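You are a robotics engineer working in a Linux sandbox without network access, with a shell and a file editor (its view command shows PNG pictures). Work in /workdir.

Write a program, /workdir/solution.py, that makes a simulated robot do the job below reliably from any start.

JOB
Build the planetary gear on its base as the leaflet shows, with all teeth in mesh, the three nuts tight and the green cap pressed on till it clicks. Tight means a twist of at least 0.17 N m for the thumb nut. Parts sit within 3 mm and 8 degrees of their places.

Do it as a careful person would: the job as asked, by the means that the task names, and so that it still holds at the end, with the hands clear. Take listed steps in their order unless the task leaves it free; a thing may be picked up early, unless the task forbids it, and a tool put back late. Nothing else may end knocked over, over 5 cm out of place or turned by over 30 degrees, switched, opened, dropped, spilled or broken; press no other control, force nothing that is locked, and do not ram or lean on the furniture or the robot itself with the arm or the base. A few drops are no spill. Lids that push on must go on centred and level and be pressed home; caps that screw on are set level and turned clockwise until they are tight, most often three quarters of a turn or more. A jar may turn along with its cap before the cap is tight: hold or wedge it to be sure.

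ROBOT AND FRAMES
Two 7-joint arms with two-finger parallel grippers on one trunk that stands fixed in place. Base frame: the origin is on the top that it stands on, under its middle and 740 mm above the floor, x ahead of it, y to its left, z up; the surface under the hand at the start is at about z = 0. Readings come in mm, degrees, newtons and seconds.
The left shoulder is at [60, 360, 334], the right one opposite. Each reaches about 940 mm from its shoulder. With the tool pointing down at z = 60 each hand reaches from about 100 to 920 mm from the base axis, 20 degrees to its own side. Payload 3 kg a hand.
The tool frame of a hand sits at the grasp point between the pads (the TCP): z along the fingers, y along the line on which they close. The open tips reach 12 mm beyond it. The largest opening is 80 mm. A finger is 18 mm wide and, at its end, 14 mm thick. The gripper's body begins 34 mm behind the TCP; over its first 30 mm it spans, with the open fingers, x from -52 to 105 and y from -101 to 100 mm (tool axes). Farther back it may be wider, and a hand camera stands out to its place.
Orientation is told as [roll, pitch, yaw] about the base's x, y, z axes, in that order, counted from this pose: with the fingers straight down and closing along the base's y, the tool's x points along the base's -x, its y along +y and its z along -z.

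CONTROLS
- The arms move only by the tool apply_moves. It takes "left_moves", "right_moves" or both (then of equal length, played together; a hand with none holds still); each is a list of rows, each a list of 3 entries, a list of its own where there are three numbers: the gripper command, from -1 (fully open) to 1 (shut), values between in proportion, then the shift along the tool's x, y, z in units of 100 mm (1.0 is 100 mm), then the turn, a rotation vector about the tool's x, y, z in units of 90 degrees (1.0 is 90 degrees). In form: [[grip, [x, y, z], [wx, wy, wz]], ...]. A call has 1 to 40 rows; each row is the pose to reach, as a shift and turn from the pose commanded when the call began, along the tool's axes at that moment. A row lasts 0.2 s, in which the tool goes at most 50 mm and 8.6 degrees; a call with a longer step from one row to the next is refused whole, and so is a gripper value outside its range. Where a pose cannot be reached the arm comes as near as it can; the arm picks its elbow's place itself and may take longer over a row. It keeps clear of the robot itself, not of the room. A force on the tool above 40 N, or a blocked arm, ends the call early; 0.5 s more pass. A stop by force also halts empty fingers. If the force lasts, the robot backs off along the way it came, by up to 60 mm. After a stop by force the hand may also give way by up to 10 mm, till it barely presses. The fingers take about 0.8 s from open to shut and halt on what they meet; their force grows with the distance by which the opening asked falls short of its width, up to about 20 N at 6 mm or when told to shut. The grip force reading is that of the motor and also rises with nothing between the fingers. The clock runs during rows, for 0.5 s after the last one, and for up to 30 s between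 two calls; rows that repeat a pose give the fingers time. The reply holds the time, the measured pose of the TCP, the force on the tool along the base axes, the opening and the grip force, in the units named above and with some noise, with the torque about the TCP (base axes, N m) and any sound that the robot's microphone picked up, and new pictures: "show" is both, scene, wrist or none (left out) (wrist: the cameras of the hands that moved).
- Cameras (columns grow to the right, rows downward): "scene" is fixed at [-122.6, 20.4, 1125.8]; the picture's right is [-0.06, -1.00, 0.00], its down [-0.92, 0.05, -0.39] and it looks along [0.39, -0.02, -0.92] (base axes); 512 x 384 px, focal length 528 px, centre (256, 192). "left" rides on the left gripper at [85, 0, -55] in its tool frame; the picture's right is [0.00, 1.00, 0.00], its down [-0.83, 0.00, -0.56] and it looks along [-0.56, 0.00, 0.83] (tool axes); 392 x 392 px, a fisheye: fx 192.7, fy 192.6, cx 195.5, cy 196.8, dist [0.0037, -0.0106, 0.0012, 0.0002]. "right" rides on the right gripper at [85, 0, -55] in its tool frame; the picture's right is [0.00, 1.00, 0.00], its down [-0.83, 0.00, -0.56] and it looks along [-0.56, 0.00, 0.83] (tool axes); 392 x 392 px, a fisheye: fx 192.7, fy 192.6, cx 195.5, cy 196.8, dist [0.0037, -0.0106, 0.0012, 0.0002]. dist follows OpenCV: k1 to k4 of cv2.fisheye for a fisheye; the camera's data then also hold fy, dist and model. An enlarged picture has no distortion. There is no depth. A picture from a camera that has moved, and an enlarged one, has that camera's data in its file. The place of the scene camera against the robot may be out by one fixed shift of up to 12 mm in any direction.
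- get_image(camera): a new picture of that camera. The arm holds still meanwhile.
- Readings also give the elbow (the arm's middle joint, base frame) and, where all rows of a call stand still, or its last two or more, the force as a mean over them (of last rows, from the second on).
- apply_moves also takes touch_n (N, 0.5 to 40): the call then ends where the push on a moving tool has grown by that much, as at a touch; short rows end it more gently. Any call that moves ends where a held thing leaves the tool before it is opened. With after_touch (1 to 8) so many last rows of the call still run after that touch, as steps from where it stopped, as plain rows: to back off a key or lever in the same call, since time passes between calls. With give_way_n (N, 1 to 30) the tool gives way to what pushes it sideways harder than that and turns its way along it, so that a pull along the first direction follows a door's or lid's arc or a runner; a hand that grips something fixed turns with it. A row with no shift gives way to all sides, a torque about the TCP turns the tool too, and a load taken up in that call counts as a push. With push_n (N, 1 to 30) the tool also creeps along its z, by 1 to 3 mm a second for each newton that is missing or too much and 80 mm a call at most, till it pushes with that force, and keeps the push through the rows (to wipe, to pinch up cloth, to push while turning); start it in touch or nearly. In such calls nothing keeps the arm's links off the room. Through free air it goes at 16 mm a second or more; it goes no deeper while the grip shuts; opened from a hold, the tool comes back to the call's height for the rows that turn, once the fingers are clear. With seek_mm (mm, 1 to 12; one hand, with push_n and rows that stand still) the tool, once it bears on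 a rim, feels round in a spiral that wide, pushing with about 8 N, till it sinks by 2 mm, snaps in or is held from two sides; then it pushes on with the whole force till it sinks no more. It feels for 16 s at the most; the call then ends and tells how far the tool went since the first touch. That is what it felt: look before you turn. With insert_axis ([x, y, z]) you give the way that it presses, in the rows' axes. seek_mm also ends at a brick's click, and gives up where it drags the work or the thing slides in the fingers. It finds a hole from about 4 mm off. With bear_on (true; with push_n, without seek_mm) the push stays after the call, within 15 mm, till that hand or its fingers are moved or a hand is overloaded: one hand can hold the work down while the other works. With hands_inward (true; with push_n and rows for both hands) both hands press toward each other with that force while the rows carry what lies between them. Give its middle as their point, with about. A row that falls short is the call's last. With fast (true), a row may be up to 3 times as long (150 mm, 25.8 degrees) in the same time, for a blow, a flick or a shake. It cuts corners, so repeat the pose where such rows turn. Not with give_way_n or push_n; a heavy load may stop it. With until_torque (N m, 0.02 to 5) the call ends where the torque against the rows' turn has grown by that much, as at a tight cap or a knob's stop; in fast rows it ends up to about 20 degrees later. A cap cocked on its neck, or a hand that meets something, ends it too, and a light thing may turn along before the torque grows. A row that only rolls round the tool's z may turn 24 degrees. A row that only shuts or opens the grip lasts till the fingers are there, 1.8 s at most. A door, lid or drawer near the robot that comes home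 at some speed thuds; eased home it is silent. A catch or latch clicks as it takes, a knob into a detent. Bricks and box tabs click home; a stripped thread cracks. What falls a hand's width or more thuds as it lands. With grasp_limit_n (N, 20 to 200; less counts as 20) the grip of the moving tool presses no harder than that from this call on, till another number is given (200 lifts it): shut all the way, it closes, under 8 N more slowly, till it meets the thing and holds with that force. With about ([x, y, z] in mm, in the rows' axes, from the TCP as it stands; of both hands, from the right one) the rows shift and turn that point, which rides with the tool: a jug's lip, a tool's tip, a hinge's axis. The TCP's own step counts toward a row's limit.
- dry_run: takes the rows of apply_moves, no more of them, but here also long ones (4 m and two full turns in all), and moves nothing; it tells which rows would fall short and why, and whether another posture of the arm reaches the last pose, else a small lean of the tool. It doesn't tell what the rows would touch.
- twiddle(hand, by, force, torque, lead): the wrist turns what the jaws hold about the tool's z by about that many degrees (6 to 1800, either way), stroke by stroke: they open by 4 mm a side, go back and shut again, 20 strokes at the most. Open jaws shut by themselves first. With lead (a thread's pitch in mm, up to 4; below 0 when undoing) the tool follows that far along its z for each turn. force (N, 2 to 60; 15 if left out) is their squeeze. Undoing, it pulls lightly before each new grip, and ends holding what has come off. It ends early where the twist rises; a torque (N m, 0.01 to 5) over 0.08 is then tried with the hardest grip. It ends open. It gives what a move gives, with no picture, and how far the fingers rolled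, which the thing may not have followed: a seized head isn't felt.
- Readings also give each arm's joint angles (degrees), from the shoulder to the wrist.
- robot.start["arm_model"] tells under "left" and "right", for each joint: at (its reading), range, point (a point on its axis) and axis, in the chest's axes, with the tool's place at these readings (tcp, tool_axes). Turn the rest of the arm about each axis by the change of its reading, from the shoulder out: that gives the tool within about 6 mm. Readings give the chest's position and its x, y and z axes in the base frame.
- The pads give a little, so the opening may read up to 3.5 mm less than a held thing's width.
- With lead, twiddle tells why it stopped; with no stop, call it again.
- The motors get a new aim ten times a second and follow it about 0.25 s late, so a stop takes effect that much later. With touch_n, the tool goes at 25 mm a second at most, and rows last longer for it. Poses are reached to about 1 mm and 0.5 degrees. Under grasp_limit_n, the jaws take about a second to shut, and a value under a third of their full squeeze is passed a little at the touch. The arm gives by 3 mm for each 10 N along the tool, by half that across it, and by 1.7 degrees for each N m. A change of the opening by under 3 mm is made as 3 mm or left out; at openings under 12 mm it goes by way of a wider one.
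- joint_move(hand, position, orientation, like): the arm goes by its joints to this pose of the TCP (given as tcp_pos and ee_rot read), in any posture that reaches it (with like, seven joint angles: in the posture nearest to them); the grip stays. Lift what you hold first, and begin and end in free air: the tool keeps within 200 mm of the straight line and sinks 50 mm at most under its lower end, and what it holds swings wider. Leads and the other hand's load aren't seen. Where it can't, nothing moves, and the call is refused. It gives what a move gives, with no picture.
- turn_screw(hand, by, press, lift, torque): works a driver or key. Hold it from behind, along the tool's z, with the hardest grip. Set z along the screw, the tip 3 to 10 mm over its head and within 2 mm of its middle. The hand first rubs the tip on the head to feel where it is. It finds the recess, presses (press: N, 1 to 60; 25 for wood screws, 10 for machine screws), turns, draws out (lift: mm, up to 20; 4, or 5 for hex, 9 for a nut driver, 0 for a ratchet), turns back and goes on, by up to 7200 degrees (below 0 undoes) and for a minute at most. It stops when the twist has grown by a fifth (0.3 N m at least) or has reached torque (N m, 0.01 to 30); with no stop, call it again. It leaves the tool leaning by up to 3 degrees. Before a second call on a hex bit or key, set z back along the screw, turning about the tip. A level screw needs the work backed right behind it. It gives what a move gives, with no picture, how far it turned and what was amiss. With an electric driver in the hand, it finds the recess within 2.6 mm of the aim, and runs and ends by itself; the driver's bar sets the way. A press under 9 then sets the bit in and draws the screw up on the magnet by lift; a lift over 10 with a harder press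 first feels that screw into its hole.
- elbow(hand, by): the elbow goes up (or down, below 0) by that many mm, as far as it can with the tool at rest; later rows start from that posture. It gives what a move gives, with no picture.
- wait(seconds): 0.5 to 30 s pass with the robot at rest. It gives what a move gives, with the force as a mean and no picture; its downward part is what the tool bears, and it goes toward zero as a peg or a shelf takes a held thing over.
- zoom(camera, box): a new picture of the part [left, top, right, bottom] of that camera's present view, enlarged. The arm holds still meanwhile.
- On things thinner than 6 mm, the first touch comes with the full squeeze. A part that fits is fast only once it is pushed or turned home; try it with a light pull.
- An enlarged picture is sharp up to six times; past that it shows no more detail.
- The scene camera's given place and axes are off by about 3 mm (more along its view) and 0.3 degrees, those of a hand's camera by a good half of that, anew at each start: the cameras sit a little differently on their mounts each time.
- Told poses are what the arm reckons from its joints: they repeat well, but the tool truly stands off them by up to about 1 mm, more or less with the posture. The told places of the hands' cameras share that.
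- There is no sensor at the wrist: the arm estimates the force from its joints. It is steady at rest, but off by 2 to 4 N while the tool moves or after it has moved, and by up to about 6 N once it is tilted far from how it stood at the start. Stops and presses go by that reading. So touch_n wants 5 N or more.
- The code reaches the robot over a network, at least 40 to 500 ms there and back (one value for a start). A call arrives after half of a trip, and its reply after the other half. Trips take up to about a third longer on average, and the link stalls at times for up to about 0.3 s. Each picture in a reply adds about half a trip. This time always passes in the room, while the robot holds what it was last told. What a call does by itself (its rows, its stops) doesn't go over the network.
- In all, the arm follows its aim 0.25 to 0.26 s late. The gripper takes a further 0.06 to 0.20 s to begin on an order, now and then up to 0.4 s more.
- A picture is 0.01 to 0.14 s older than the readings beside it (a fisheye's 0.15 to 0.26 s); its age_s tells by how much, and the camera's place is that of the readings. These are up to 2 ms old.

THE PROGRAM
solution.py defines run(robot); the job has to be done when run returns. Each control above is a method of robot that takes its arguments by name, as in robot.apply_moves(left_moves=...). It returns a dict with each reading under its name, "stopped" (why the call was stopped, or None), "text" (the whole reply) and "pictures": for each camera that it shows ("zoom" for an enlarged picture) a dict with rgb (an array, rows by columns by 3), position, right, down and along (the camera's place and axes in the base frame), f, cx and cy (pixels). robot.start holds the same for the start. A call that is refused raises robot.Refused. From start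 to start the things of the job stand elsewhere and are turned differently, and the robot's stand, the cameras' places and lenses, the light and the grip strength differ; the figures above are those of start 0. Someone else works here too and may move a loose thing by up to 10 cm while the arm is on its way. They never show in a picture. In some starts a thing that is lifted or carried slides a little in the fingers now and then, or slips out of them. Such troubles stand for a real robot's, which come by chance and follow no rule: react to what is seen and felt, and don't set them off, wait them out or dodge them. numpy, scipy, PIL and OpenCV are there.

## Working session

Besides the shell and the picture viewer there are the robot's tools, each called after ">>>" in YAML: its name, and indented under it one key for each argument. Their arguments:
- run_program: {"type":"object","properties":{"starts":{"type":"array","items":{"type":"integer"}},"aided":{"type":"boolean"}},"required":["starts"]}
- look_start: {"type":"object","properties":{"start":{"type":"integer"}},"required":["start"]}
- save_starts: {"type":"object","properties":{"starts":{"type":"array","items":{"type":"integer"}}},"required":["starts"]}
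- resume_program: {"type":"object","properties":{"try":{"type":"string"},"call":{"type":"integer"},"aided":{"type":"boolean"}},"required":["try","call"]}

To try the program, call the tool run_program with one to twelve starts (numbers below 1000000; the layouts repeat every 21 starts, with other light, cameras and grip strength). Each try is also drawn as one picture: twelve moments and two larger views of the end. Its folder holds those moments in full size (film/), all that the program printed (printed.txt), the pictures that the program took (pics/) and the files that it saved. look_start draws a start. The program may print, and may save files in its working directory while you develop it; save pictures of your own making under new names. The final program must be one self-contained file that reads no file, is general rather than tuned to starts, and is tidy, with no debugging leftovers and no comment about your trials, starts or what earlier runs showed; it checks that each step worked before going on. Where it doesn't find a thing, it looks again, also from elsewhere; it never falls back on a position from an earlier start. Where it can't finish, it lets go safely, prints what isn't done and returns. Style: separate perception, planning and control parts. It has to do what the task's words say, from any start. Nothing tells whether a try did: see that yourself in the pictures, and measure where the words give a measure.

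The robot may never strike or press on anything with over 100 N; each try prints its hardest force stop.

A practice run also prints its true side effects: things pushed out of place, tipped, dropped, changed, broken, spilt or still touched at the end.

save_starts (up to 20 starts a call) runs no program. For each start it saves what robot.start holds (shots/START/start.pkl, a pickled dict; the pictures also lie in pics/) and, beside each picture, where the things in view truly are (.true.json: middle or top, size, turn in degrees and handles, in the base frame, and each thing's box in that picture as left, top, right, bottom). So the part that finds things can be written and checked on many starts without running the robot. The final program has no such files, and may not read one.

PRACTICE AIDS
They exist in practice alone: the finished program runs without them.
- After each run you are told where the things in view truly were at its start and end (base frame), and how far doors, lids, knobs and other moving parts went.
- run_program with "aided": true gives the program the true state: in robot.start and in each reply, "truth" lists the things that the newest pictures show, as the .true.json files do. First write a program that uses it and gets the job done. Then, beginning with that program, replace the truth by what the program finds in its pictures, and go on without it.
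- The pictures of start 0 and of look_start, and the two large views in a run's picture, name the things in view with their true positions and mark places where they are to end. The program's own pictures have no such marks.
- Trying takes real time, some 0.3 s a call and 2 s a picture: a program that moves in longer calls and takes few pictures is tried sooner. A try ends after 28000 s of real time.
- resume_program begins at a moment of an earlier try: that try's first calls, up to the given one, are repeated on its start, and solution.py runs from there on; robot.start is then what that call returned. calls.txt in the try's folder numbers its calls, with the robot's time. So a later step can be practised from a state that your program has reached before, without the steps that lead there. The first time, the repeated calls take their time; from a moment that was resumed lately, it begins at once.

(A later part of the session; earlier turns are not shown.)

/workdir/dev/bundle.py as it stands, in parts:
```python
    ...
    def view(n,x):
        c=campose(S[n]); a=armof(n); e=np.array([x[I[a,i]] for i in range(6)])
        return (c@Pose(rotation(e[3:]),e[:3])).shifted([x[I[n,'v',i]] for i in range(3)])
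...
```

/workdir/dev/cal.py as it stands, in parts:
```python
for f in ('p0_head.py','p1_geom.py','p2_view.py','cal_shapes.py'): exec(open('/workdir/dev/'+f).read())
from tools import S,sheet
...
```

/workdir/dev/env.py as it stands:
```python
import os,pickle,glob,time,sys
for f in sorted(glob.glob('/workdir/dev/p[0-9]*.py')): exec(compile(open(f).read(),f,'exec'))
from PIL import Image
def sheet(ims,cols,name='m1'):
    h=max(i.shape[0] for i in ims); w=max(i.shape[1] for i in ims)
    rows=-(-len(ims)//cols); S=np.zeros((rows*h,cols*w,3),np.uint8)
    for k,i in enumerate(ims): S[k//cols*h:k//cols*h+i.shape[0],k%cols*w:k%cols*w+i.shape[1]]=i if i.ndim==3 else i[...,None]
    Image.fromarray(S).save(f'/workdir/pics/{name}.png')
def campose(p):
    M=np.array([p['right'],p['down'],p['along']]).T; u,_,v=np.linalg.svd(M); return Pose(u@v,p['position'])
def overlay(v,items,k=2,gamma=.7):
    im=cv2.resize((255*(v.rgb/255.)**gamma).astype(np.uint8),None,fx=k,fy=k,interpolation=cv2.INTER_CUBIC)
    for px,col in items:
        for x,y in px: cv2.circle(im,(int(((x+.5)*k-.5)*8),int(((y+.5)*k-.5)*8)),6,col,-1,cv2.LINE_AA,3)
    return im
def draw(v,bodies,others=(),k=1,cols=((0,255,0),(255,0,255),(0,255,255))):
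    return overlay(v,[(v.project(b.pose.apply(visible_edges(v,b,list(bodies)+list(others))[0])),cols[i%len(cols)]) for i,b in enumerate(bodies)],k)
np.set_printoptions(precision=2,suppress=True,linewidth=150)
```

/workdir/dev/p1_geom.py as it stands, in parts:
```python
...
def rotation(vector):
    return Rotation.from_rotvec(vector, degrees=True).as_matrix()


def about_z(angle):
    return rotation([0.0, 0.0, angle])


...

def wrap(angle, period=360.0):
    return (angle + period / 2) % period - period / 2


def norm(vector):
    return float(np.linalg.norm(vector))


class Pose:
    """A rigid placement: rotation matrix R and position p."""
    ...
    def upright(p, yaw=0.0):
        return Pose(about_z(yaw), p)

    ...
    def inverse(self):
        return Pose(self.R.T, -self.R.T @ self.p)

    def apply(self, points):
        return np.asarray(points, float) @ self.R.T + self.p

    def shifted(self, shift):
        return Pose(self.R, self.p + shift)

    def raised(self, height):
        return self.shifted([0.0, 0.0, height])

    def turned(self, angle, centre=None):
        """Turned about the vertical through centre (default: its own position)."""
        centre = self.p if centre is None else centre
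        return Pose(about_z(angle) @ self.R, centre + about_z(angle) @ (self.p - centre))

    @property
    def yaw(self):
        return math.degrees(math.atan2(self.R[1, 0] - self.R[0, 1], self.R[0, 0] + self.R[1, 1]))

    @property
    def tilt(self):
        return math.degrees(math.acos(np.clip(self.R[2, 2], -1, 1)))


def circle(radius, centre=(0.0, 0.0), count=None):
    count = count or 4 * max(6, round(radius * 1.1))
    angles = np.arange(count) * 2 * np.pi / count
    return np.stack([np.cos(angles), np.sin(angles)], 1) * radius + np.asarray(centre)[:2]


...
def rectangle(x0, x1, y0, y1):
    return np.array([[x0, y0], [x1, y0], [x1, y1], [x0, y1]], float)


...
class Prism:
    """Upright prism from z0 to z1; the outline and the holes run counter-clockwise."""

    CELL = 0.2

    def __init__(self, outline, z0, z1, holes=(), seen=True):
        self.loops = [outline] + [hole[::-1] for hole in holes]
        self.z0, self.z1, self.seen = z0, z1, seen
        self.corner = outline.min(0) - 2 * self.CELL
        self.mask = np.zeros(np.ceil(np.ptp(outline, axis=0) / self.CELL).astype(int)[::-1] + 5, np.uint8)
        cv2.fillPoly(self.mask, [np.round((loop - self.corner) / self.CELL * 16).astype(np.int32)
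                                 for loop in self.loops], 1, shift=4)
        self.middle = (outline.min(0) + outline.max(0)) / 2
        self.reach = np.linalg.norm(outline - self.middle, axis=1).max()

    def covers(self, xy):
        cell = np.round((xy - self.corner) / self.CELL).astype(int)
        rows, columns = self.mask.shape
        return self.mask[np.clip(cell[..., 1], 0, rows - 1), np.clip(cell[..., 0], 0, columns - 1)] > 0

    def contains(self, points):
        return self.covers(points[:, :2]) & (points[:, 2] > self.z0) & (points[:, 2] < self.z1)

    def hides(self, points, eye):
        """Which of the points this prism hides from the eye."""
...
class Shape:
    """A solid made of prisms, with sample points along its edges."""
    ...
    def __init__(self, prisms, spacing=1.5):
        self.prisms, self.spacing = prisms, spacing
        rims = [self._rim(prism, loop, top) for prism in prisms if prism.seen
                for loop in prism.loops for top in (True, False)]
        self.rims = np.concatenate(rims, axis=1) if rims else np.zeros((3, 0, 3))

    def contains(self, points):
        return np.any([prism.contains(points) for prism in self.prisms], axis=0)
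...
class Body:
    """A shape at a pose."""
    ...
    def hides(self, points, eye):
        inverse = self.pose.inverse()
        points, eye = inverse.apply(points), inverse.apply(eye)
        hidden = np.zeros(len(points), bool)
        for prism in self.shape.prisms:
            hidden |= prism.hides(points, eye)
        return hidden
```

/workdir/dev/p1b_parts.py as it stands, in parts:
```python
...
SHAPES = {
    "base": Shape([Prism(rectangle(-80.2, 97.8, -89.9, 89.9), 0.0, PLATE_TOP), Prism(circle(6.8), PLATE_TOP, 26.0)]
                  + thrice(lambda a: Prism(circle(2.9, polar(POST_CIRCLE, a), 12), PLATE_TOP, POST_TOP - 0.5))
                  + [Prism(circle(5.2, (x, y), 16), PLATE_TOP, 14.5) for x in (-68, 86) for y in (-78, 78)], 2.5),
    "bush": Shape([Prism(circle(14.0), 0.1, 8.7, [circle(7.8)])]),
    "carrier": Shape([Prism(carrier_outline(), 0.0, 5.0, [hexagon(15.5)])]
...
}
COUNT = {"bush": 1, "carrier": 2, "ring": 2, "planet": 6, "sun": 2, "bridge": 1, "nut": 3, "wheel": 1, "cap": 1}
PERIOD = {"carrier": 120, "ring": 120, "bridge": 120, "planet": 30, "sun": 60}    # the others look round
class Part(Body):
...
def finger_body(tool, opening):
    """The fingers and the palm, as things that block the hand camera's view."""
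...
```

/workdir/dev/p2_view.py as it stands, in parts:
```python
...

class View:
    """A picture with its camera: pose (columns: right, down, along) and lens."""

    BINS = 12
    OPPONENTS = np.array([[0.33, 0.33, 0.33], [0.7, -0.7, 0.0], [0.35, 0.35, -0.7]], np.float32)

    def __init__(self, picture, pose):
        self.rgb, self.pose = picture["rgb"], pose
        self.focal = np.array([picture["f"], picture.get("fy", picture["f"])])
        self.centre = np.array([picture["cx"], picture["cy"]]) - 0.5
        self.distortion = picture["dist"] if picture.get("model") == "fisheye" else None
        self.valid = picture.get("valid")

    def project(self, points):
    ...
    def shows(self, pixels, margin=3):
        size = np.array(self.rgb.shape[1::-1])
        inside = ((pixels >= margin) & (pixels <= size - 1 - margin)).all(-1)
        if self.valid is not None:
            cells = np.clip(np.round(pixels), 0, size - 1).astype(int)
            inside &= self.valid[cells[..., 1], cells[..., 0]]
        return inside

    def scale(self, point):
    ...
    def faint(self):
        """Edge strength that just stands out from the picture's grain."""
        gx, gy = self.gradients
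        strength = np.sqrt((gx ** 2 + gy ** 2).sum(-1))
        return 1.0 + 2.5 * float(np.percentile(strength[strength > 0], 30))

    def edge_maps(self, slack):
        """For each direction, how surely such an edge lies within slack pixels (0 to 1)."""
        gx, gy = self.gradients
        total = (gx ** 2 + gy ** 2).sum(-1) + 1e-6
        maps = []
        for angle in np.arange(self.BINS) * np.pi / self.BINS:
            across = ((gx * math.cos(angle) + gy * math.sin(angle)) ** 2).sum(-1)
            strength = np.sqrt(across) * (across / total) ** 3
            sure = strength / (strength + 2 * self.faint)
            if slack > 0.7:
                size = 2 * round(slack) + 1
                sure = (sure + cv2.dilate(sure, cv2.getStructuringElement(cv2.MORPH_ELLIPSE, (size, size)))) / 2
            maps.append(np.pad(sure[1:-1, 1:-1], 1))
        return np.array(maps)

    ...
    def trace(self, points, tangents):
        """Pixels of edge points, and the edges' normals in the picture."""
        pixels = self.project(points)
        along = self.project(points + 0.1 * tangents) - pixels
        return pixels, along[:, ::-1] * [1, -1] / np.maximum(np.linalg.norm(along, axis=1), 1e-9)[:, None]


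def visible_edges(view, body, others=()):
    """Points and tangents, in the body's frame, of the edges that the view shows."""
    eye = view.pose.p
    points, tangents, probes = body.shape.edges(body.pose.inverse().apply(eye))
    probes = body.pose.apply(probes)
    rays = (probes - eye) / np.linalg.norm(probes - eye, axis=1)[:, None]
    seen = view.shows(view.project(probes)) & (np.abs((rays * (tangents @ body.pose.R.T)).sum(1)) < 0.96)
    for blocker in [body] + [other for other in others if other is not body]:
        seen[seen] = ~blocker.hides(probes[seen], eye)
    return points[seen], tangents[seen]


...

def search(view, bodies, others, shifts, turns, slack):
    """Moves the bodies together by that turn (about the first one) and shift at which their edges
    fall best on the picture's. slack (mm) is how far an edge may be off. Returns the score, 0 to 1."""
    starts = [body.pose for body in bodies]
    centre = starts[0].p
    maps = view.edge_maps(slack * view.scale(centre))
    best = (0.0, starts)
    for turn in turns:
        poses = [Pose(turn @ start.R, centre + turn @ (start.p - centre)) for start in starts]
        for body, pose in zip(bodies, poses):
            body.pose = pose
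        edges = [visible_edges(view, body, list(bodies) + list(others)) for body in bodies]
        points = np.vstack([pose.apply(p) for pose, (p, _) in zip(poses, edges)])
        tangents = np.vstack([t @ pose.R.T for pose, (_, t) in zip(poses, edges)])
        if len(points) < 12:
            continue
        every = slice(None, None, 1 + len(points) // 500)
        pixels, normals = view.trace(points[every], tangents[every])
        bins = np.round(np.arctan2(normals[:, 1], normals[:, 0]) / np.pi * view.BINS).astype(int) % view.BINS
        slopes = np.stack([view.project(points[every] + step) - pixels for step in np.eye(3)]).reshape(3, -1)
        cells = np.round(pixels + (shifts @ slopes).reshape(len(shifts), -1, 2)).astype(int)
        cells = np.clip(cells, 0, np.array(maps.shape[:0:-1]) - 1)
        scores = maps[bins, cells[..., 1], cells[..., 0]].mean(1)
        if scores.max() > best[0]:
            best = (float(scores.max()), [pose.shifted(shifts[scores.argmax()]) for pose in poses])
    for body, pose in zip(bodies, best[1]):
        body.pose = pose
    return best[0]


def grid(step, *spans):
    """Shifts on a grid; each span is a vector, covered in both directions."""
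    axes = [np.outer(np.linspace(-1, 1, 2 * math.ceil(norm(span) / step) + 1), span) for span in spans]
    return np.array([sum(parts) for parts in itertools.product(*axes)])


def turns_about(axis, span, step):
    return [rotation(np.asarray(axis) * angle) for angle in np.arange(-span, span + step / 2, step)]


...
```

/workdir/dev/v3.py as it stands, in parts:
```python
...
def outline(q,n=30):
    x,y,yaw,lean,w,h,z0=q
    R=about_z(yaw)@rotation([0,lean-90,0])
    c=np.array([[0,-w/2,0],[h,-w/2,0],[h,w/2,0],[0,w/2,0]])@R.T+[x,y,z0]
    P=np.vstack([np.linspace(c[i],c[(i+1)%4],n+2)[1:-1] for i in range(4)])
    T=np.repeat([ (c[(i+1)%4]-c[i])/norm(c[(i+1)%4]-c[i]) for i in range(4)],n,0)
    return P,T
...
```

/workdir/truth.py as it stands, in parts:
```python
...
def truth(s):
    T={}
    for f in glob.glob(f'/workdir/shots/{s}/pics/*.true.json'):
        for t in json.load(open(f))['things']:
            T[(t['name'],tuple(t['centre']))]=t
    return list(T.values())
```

View /workdir/pics/m2.png

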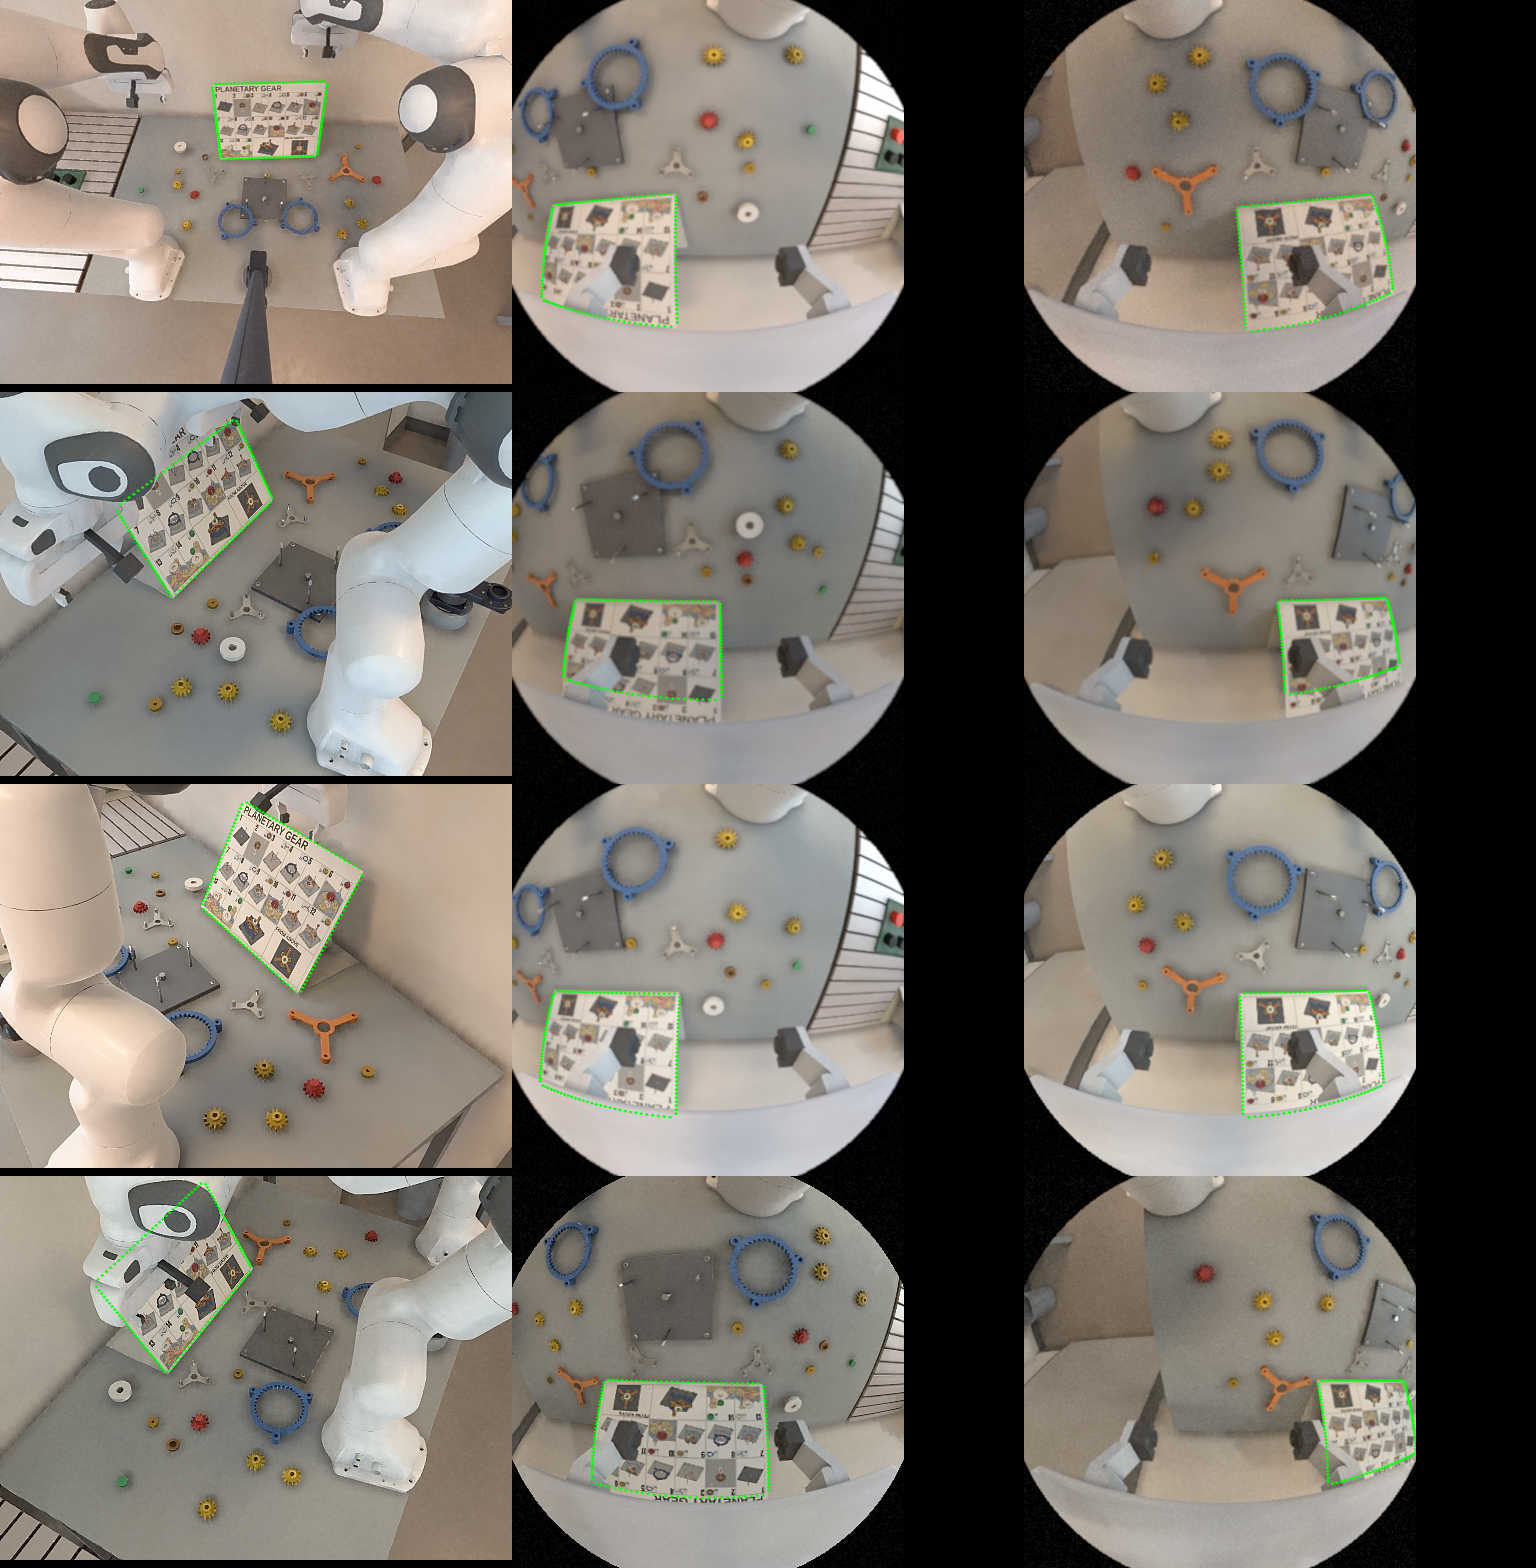

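```bash
cd /workdir/dev; python3 - <<'E'
s=open('p1_geom.py').read()
s=s.replace('''    def contains(self, points):
        return np.any([prism.contains(points) for prism in self.prisms], axis=0)
''','''        self.radius = max(np.linalg.norm(prism.loops[0], axis=1).max() for prism in prisms)
        self.height = max(prism.z1 for prism in prisms)

    def contains(self, points):
        return np.any([prism.contains(points) for prism in self.prisms], axis=0)

    def covers(self, xy):
        return np.any([prism.covers(xy) for prism in self.prisms], axis=0)

    @cached_property
    def surface(self):
        """Points on the solid's tops and sides, for keeping the hand off it."""
        points = []
        for prism in self.prisms:
            step = min(max(4.0, prism.reach / 12), 12.0)
            span = np.arange(-prism.reach, prism.reach, step)
            top = np.stack(np.meshgrid(span, span), -1).reshape(-1, 2) + prism.middle
            rim = np.vstack([np.linspace(a, b, math.ceil(norm(b - a) / step), endpoint=False)
                             for loop in prism.loops for a, b in zip(loop, np.roll(loop, -1, axis=0))])
            layers = [(top[prism.covers(top)], prism.z1)] + [(rim, z) for z in np.arange(prism.z1, prism.z0, -15)]
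            points += [np.c_[xy, np.full(len(xy), z)] for xy, z in layers]
        return np.vstack(points)
''').replace('''np.zeros((3, 0, 3))

        self.radius''','''np.zeros((3, 0, 3))
        self.radius''')
s=s.replace('''    CELL = 0.2

    def __init__(self, outline, z0, z1, holes=(), seen=True):
        self.loops = [outline] + [hole[::-1] for hole in holes]
        self.z0, self.z1, self.seen = z0, z1, seen
        self.corner = outline.min(0) - 2 * self.CELL
        self.mask = np.zeros(np.ceil(np.ptp(outline, axis=0) / self.CELL).astype(int)[::-1] + 5, np.uint8)
        cv2.fillPoly(self.mask, [np.round((loop - self.corner) / self.CELL * 16).astype(np.int32)
''','''    CELL = 0.2

    def __init__(self, outline, z0, z1, holes=(), seen=True):
        self.loops = [outline] + [hole[::-1] for hole in holes]
        self.z0, self.z1, self.seen = z0, z1, seen
        self.corner = outline.min(0) - 2 * self.CELL
        self.mask = np.zeros(np.ceil(np.ptp(outline, axis=0) / self.CELL).astype(int)[::-1] + 5, np.uint8)
        cv2.fillPoly(self.mask, [np.round((loop - self.corner) / self.CELL * 16).astype(np.int32)
''')
s=s.replace('''    def shifted(self, shift):''','''    def toward(self, other, share):
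        """The pose that share of the way to the other."""
        turn = Rotation.from_matrix(other.R @ self.R.T).as_rotvec(degrees=True)
        return Pose(rotation(turn * share) @ self.R, self.p + (other.p - self.p) * share)

    def apart(self, other):
        """Distance and angle to the other pose."""
        return norm(other.p - self.p), math.degrees(Rotation.from_matrix(other.R @ self.R.T).magnitude())

    def shifted(self, shift):''')
s=s.replace('''def wrap(angle''','''def bearing(vector):
    return math.degrees(math.atan2(vector[1], vector[0]))


def wrap(angle''')
s+='''
    @property
    def surface(self):
        return self.pose.apply(self.shape.surface)
'''
open('p1_geom.py','w').write(s)
s=open('p1b_parts.py').read()
s=s.replace('''COUNT = {''','''LEAFLET = Shape([Prism(rectangle(0, 302, -211, 211), -3.0, 0.0, seen=False)])
LEAFLET_LEAN = Pose(rotation([0, -60, 0]), [0, 0, 4])
COLUMN = Shape([Prism(circle(80.0, count=32), 0.0, 330.0, seen=False)])
COUNT = {''')
open('p1b_parts.py','w').write(s)
s=open('p2_view.py').read()
s=s.replace('''        self.valid = picture.get("valid")
''','''        self.valid = np.ones(self.rgb.shape[:2], bool)
        if self.distortion is not None:
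            rows, columns = np.indices(self.valid.shape)
            self.valid = np.hypot(columns - self.centre[0], rows - self.centre[1]) < self.FISHEYE_RIM * self.focal[0]
''').replace('''    BINS = 12
''','''    BINS = 12
    FISHEYE_RIM = 1.05
''').replace('''        inside = ((pixels >= margin) & (pixels <= size - 1 - margin)).all(-1)
        if self.valid is not None:
            cells = np.clip(np.round(pixels), 0, size - 1).astype(int)
            inside &= self.valid[cells[..., 1], cells[..., 0]]
        return inside
''','''        return ((pixels >= margin) & (pixels <= size - 1 - margin)).all(-1) & sample(self.valid, pixels)
''').replace('''maps.append(np.pad(sure[1:-1, 1:-1], 1))''','''maps.append(np.pad((sure * self.valid)[1:-1, 1:-1], 1))''').replace('''class View:''','''def sample(image, pixels):
    cells = np.clip(np.round(pixels), 0, np.array(image.shape[1::-1]) - 1).astype(int)
    return image[cells[..., 1], cells[..., 0]]


class View:''').replace("np.percentile(strength[strength > 0], 30)","np.percentile(strength[self.valid], 30)")
open('p2_view.py','w').write(s)
E
cat > p3_find.py <<'E'


# =============================================================================
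# Perception: finding things on the table
# =============================================================================

PAINT = {    # hue from, hue to, least saturation, relative to the grey of the table
    "ring": (195, 250, 0.22), "bridge": (10, 30, 0.55), "planet": (31, 58, 0.42), "sun": (-18, 11, 0.42),
    "cap": (95, 175, 0.28), "nut": (33, 58, 0.4), "bush": (12, 34, 0.3)}
SEARCH_ORDER = ("ring", "bridge", "wheel", "planet", "sun", "cap", "nut", "bush", "carrier")
UPRIGHT = np.array([0.0, 0.0, 1.0])


def level_grid(span, step):
    return grid(step, [span, 0, 0], [0, span, 0])


class Overhead(View):
    """A hand camera's picture, redrawn as if the camera looked straight down at the table."""

    CELL = 2.0

    def __init__(self, view, blockers):
        eye = view.pose.p
        reach = 1.35 * eye[2]
        xs = np.arange(max(60, eye[0] - reach), min(700, eye[0] + reach), self.CELL)
        ys = np.arange(eye[1] - reach, eye[1] + reach, self.CELL)
        self.floor = np.stack(np.broadcast_arrays(xs[:, None], ys, 0.0), -1)
        pixels = view.project(self.floor).astype(np.float32)
        picture = {"rgb": cv2.remap(view.rgb, pixels[..., 0], pixels[..., 1], cv2.INTER_CUBIC),
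                   "f": eye[2] / self.CELL, "cx": (eye[1] - ys[0]) / self.CELL + 0.5,
                   "cy": (eye[0] - xs[0]) / self.CELL + 0.5}
        super().__init__(picture, Pose([[0, 1, 0], [1, 0, 0], [0, 0, -1]], eye))
        self.valid = view.shows(pixels)
        self.slant = np.linalg.norm(self.floor - eye, axis=-1) / eye[2]
        for body in blockers:
            self.leave_out(body)
        smooth = cv2.GaussianBlur(self.rgb.astype(np.float32), (0, 0), 0.8)
        grey = np.median(smooth[self.valid & (self.slant < 1.12)], axis=0)
        self.hue, self.saturation, self.value = cv2.split(cv2.cvtColor(smooth / grey, cv2.COLOR_RGB2HSV))

    def leave_out(self, body, margin=3):
        """Marks what a known body covers, and margin (cells) around it, as not to be searched."""
        hidden = body.hides(self.floor.reshape(-1, 3), self.pose.p).reshape(self.valid.shape)
        self.valid &= cv2.dilate(hidden.astype(np.uint8), np.ones((2 * margin + 1,) * 2, np.uint8)) == 0

    def painted(self, kind):
        if kind not in PAINT:
            return (self.value > 1.35) & (self.saturation < 0.25) & self.valid
        first, last, least = PAINT[kind]
        return ((self.hue - first) % 360 < last - first) & (self.saturation > least) & (self.value > 0.4) & self.valid

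    def by_colour(self, kind):
        """The patch of the kind's colour that is most like its footprint: (score, part)."""
        shape = SHAPES[kind]
        span = np.arange(-math.ceil(shape.radius / self.CELL) - 5, math.ceil(shape.radius / self.CELL) + 6)
        xy = np.stack(np.meshgrid(span, span), -1) * self.CELL * (1 - shape.height / self.pose.p[2])
        share = np.mean([shape.covers(xy @ about_z(angle)[:2, :2]) for angle in range(0, 120, 7)], axis=0)
        kernel = np.where(share > 0, share / (share ** 2).sum(), -1.5 / (share == 0).sum())
        match = cv2.filter2D(self.painted(kind).astype(np.float32), -1, kernel) / self.slant ** 0.5
        cell = np.unravel_index(match.argmax(), match.shape)
        middle = self.floor[cell] + (self.pose.p - self.floor[cell]) * 0.7 * shape.height / self.pose.p[2]
        return float(match[cell]), Part(kind, Pose.upright(middle * [1, 1, 0]))

    def by_outline(self, kind, turns):
        """The place where the kind's edges fall best on the picture's: (score, part)."""
        places = self.floor[::2, ::2][(self.valid & (self.slant < 1.45))[::2, ::2]]
        if not len(places):
            return 0.0, None
        part = Part(kind, Pose.upright(places[np.linalg.norm(places - self.pose.p, axis=1).argmin()]))
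        search(self, [part], [], places - part.pose.p, turns, 2.5, points=160, everywhere=True)
        return self.settle(part, 4.0, turns_about(UPRIGHT, 6, 2)), part

    def settle(self, part, span, turns):
        return search(self, [part], [], level_grid(span, 1.0), turns, 0.0, everywhere=True)


def find_base(overheads):
    score, base = max((top.by_outline("base", turns_about(UPRIGHT, 12, 3)) for top in overheads),
                      key=lambda found: found[0])
    return base if score > 0.3 else None


def find_leaflet(overheads):
    """The leaflet's white board: bright just inside its foot and sides, and not just outside."""
    foot = [(0, y, 0) for y in range(-200, 201, 20)]
    sides = [(x, y, 0) for x in range(10, 130, 15) for y in (-211, 211)]
    inward = np.array([(6, 0, 0)] * len(foot) + [(0, -6 * np.sign(y), 0) for _, y, _ in sides])
    border = np.array(foot + sides)
    places = np.array(list(itertools.product(np.arange(400, 640, 4.0), np.arange(-360, 360, 5.0), [0.0])))
    best = (0.0, None)
    for yaw in np.arange(-15, 15.1, 1.5):
        pose = Pose.upright(np.zeros(3), yaw) @ LEAFLET_LEAN
        scores = np.zeros(len(places))
        for top, sign in itertools.product(overheads, (1, -1)):
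            pixels = top.project(places[:, None] + pose.apply(border + sign * inward))
            scores += sign * sample(np.pad(top.painted("paper")[1:-1, 1:-1], 1), pixels).mean(1)
        if scores.max() > best[0]:
            best = (scores.max(), Body(LEAFLET, pose.shifted(places[scores.argmax()])))
    return best[1] if best[0] > 0.3 else None


def find_parts(overheads, wanted):
    """Up to wanted[kind] parts of each kind, lying on the table."""
    parts = []
    for kind in SEARCH_ORDER:
        turns = turns_about(UPRIGHT, PERIOD.get(kind, 0) / 2, 5)
        for _ in range(wanted.get(kind, 0)):
            sightings = [(*(top.by_outline(kind, turns[::2]) if kind == "carrier" else top.by_colour(kind)), top)
                         for top in overheads]
            score, part, top = max(sightings, key=lambda found: found[0])
            if score < 0.25:
                break
            if kind != "carrier":
                top.settle(part, 10.0 if kind == "bridge" else 4.0, turns)
            part.score = score
            parts.append(part)
            for top in overheads:
                top.leave_out(part)
    return parts
E
python3 - <<'E'
s=open('/workdir/dev/p2_view.py').read()
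s=s.replace('''def visible_edges(view, body, others=()):
    """Points and tangents, in the body's frame, of the edges that the view shows."""''','''def visible_edges(view, body, others=(), everywhere=False):
    """Points and tangents, in the body's frame, of the edges that the view shows (or would, were it wider)."""''')
s=s.replace('''    seen = view.shows(view.project(probes)) & (np.abs((rays * (tangents @ body.pose.R.T)).sum(1)) < 0.96)
''','''    seen = np.abs((rays * (tangents @ body.pose.R.T)).sum(1)) < 0.96
    if not everywhere:
        seen &= view.shows(view.project(probes))
''')
s=s.replace("def search(view, bodies, others, shifts, turns, slack):","def search(view, bodies, others, shifts, turns, slack, points=500, everywhere=False):")
s=s.replace('''        edges = [visible_edges(view, body, list(bodies) + list(others)) for body in bodies]
        points = np.vstack([pose.apply(p) for pose, (p, _) in zip(poses, edges)])
        tangents = np.vstack([t @ pose.R.T for pose, (_, t) in zip(poses, edges)])
        if len(points) < 12:
            continue
        every = slice(None, None, 1 + len(points) // 500)
        pixels, normals = view.trace(points[every], tangents[every])
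        bins = np.round(np.arctan2(normals[:, 1], normals[:, 0]) / np.pi * view.BINS).astype(int) % view.BINS
        slopes = np.stack([view.project(points[every] + step) - pixels for step in np.eye(3)]).reshape(3, -1)
        cells = np.round(pixels + (shifts @ slopes).reshape(len(shifts), -1, 2)).astype(int)
        cells = np.clip(cells, 0, np.array(maps.shape[:0:-1]) - 1)
        scores = maps[bins, cells[..., 1], cells[..., 0]].mean(1)
''','''        edges = [visible_edges(view, body, list(bodies) + list(others), everywhere) for body in bodies]
        spots = np.vstack([pose.apply(p) for pose, (p, _) in zip(poses, edges)])
        tangents = np.vstack([t @ pose.R.T for pose, (_, t) in zip(poses, edges)])
        if len(spots) < 12:
            continue
        every = slice(None, None, 1 + len(spots) // points)
        pixels, normals = view.trace(spots[every], tangents[every])
        bins = np.round(np.arctan2(normals[:, 1], normals[:, 0]) / np.pi * view.BINS).astype(int) % view.BINS
        slopes = np.stack([view.project(spots[every] + step) - pixels for step in np.eye(3)], 1)
        scores = sum(sample(maps[b], pixel + shifts @ slope) for b, pixel, slope in zip(bins, pixels, slopes)) / len(bins)
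''')
open('/workdir/dev/p2_view.py','w').write(s)
E
cat > v4.py <<'E'
exec(open('/workdir/dev/env.py').read())
sys.path.insert(0,'/workdir'); from truth import truth
NAMES={'bronze bush':'bush','planet carrier':'carrier','ring gear':'ring','planet gear':'planet','sun gear':'sun','top bridge':'bridge','white handwheel':'wheel','thumb nut':'nut','green cap':'cap'}
a=np.radians(34.235)
MOUNT=Pose(np.array([[0,1,0],[-np.cos(a),0,-np.sin(a)],[-np.sin(a),0,np.cos(a)]]).T,[85,0,-55])
feet=[Body(COLUMN,Pose.upright([60,y,0])) for y in (360,-360)]
ims=[]
for s in (1,5,9,12,0):
    d=pickle.load(open(f'/workdir/runs/006_start{s}/shots.pkl' if s else '/workdir/runs/007_start0/shots.pkl','rb'))
    V=[View(d[k],campose(d[k])) for k in ('survey_left','survey_right') if k in d]
    t0=time.time()
    tops=[Overhead(v,feet+[finger_body(v.pose@MOUNT.inverse(),80)]) for v in V]; t1=time.time()
    print([ (round(sc,2),b.pose.p) for sc,b in (top.by_outline("base", turns_about(UPRIGHT, 12, 3)) for top in tops)]); t1=time.time()
    base=find_base(tops); t2=time.time(); leaf=find_leaflet(tops); t3=time.time()
    for top in tops:
        top.leave_out(leaf,5); top.valid&=np.abs(top.floor[...,1]-base.pose.p[1])<590
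    parts=find_parts(tops,{k:n+1 for k,n in COUNT.items()}); t4=time.time()
    print(s,base.pose.p,base.pose.yaw,leaf.pose.p,leaf.pose.yaw,np.diff([t0,t1,t2,t3,t4]))
    T=[(NAMES.get(t['name'],t['name']),np.array(t['centre'][:2]),t['yaw']) for t in truth(s)]
    for p in parts:
        e=min([(norm(c-p.pose.p[:2]),y) for k,c,y in T if k==p.kind] or [(99,0)])
        print('  ',p.kind,round(p.score,2),p.pose.p[:2],round(p.pose.yaw),'err',round(e[0],1),round(wrap(e[1]+90-p.pose.yaw,PERIOD.get(p.kind,1))))
    for top in tops:
        top.rgb=(top.rgb*(.5+.5*top.valid[...,None])).astype(np.uint8); top.valid[:]=True
        ims.append(draw(top,parts+[base]))
sheet(ims,3)
E
python3 v4.py
```

```text
[(0.49, array([292.  ,  -8.28,   0.  ])), (0.52, array([295.  ,  -8.02,   0.  ]))]
1 [295.    -8.02   0.  ] 0.0 [520.  -5.   4.] 0.0 [2.19 1.18 1.37 7.76]
   ring 1.09 [ 247.82 -190.8 ] -10 err 8.5 2
   ring 1.03 [203.09 131.28] -15 err 9.0 2
   bridge 0.88 [ 498.15 -335.13] -10 err 17.3 1
   wheel 0.69 [548.57 285.89] 0 err 3.4 0
   wheel 0.44 [ 100.74 -474.15] 0 err 884.0 0
   planet 1.07 [168.8  306.55] -15 err 152.0 1
   planet 1.06 [ 292.82 -441.45] -15 err 2.4 4
   planet 1.05 [ 205.63 -376.57] 0 err 1.7 0
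   planet 1.03 [315.99 329.78] 15 err 3.0 1
   planet 1.01 [ 338.28 -341.65] -15 err 1.9 2
   planet 0.95 [339.29 456.68] 0 err 3.0 2
   planet 0.65 [375.94 106.27] 0 err 230.9 -14
   sun 0.98 [ 387.42 -429.54] 0 err 1.5 26
   sun 0.96 [377.79 288.87] 0 err 4.2 -1
   cap 0.81 [433.68 485.2 ] 0 err 99 0
   nut 0.81 [487.72 414.29] 0 err 5.3 0
   nut 0.78 [ 493.67 -464.45] 0 err 577.4 0
   bush 0.75 [459.23 323.86] 0 err 2.8 0
   carrier 0.47 [ 418.   -186.02] 30 err 10.4 -60
   carrier 0.42 [390.   205.72] -52 err 7.2 59
[(0.41, array([293.  , -10.24,   0.  ])), (0.35, array([295.  ,  -7.59,   0.  ]))]
5 [293.   -10.24   0.  ] 0.0 [496. -15.   4.] 6.000000000000001 [2.06 1.13 1.26 7.4 ]
   ring 1.07 [ 228.91 -150.25] 0 err 7.1 -2
   ring 1.03 [197.31  95.11] 30 err 9.5 -1
   bridge 0.91 [ 449.61 -347.3 ] 0 err 17.4 1
   wheel 0.71 [522.   368.36] 0 err 2.1 0
   wheel 0.44 [108.4 484.1] 0 err 427.4 0
   planet 1.08 [ 174.67 -305.43] -15 err 1.5 0
   planet 1.08 [ 222.13 -389.68] -15 err 0.9 2
   planet 1.06 [ 302.51 -349.96] 0 err 0.5 -1
   planet 1.06 [173.63 280.41] 15 err 0.5 2
   planet 0.99 [342.12 349.16] 15 err 1.2 -2
   planet 0.93 [153.34 436.34] 0 err 157.7 -13
   planet 0.64 [ 579.24 -414.72] -15 err 283.7 14
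   sun 0.99 [ 415.07 -472.09] -30 err 1.9 -30
   sun 0.94 [301.38 270.71] 30 err 2.1 3
   cap 0.85 [306.51 487.04] 0 err 99 0
   nut 0.87 [403.72 360.61] 0 err 1.3 0
   nut 0.79 [406.67 -14.47] 0 err 2.4 0
   bush 0.72 [484.83 255.97] 0 err 2.0 0
   carrier 0.39 [403.   200.76] 56 err 10.2 58
   carrier 0.33 [ 405.   -185.59] -48 err 11.5 59
[(0.36, array([294.  ,  92.95,   0.  ])), (0.48, array([295.  ,  95.01,   0.  ]))]
9 [295.    95.01   0.  ] 0.0 [520.  90.   4.] 0.0 [1.99 1.12 1.22 6.16]
   ring 1.06 [185.78 206.99] 20 err 9.3 1
   ring 1.06 [ 169.53 -138.28] 5 err 8.5 2
   bridge 0.87 [ 474.78 -236.93] 0 err 17.2 0
   wheel 0.83 [322.73 352.49] 0 err 2.6 0
   wheel 0.4 [ 108.34 -250.28] 0 err 637.2 0
   planet 1.11 [ 153.24 -269.11] -15 err 65.8 -1
   planet 1.06 [ 219.19 -269.98] -15 err 0.2 -1
   planet 0.97 [ 291.77 -319.38] -15 err 0.7 -8
   planet 0.96 [161.09 427.87] -15 err 2.9 11
   planet 0.95 [359.63 472.4 ] 15 err 3.4 -10
   planet 0.93 [278.25 428.81] -10 err 2.0 1
   planet 0.56 [ 395.31 -413.25] 15 err 139.2 -8
   sun 0.94 [403.66 352.18] 30 err 1.2 24
   sun 0.93 [ 283.27 -395.14] 15 err 0.9 28
   cap 0.7 [483.19 581.5 ] 0 err 99 0
   nut 0.86 [434.99 269.03] 0 err 2.3 0
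   nut 0.8 [375.43 529.79] 0 err 2.9 0
   bush 0.75 [459.25 364.46] 0 err 2.5 0
   carrier 0.37 [366.   238.95] -54 err 10.2 58
[(0.35, array([297.  , 191.81,   0.  ])), (0.18, array([291.  ,  16.38,   0.  ]))]
12 [297.   191.81   0.  ] 0.0 [512. 200.   4.] -1.5000000000000002 [2.01 1.11 1.21 7.12]
   ring 1.06 [237.34 375.76] -10 err 7.9 1
   ring 0.97 [161.98 -25.34] -5 err 10.2 -1
   bridge 0.89 [ 526.36 -110.29] -15 err 17.9 0
   wheel 0.55 [584.73 512.72] 0 err 7.7 0
   wheel 0.43 [434.69 247.82] 0 err 297.9 0
   planet 1.04 [ 307.26 -181.43] 15 err 4.0 3
   planet 1.01 [ 390.57 -147.59] 15 err 3.7 -6
   planet 1.0 [144.54 504.2 ] 0 err 1.7 -2
   planet 1.0 [298.58 -35.23] 5 err 2.8 2
   planet 0.98 [226.98 508.07] -10 err 2.8 5
   planet 0.93 [264.7  638.65] -15 err 6.6 2
   planet 0.68 [ 511.64 -229.55] 15 err 143.1 -6
   sun 0.97 [380.76 483.77] 20 err 1.4 -26
   sun 0.91 [ 253.55 -294.34] 0 err 6.8 -10
   cap 0.65 [446.31 677.46] 0 err 99 0
   nut 0.9 [368.61 334.33] 0 err 2.1 0
   nut 0.72 [471.21 536.53] 0 err 228.7 0
   bush 0.72 [402.14 560.16] 0 err 0.2 0
   carrier 0.29 [461.   388.81] -54 err 13.3 59
   carrier 0.27 [254.   125.38] -36 err 185.8 58
[(0.44, array([294.  ,  -6.58,   0.  ]))]
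0 [294.    -6.58   0.  ] 0.0 [520.  -5.   4.] 0.0 [1.38 0.69 0.66 3.8 ]
   ring 0.95 [156.45  72.5 ] 15 err 10.6 1
   ring 0.83 [ 215.83 -140.95] 20 err 8.4 -2
   wheel 0.85 [465.15 372.75] 0 err 3.8 0
   planet 1.07 [197.26 266.45] -10 err 3.5 1
   planet 1.06 [265.16 255.75] 15 err 3.8 4
   planet 1.03 [217.6  380.03] -15 err 5.2 -12
   planet 0.57 [424.36  91.91] 0 err 225.2 -11
   planet 0.56 [383.56 441.05] 15 err 177.3 -12
   sun 0.93 [437.98 294.6 ] 15 err 1.9 0
   cap 0.88 [537.21 454.04] 0 err 99 0
   bush 0.84 [517.77 248.2 ] 0 err 3.9 0
   carrier 0.49 [371.   200.42] 48 err 7.4 -58
   carrier 0.31 [ 431.   -119.58] 40 err 7.4 59
```

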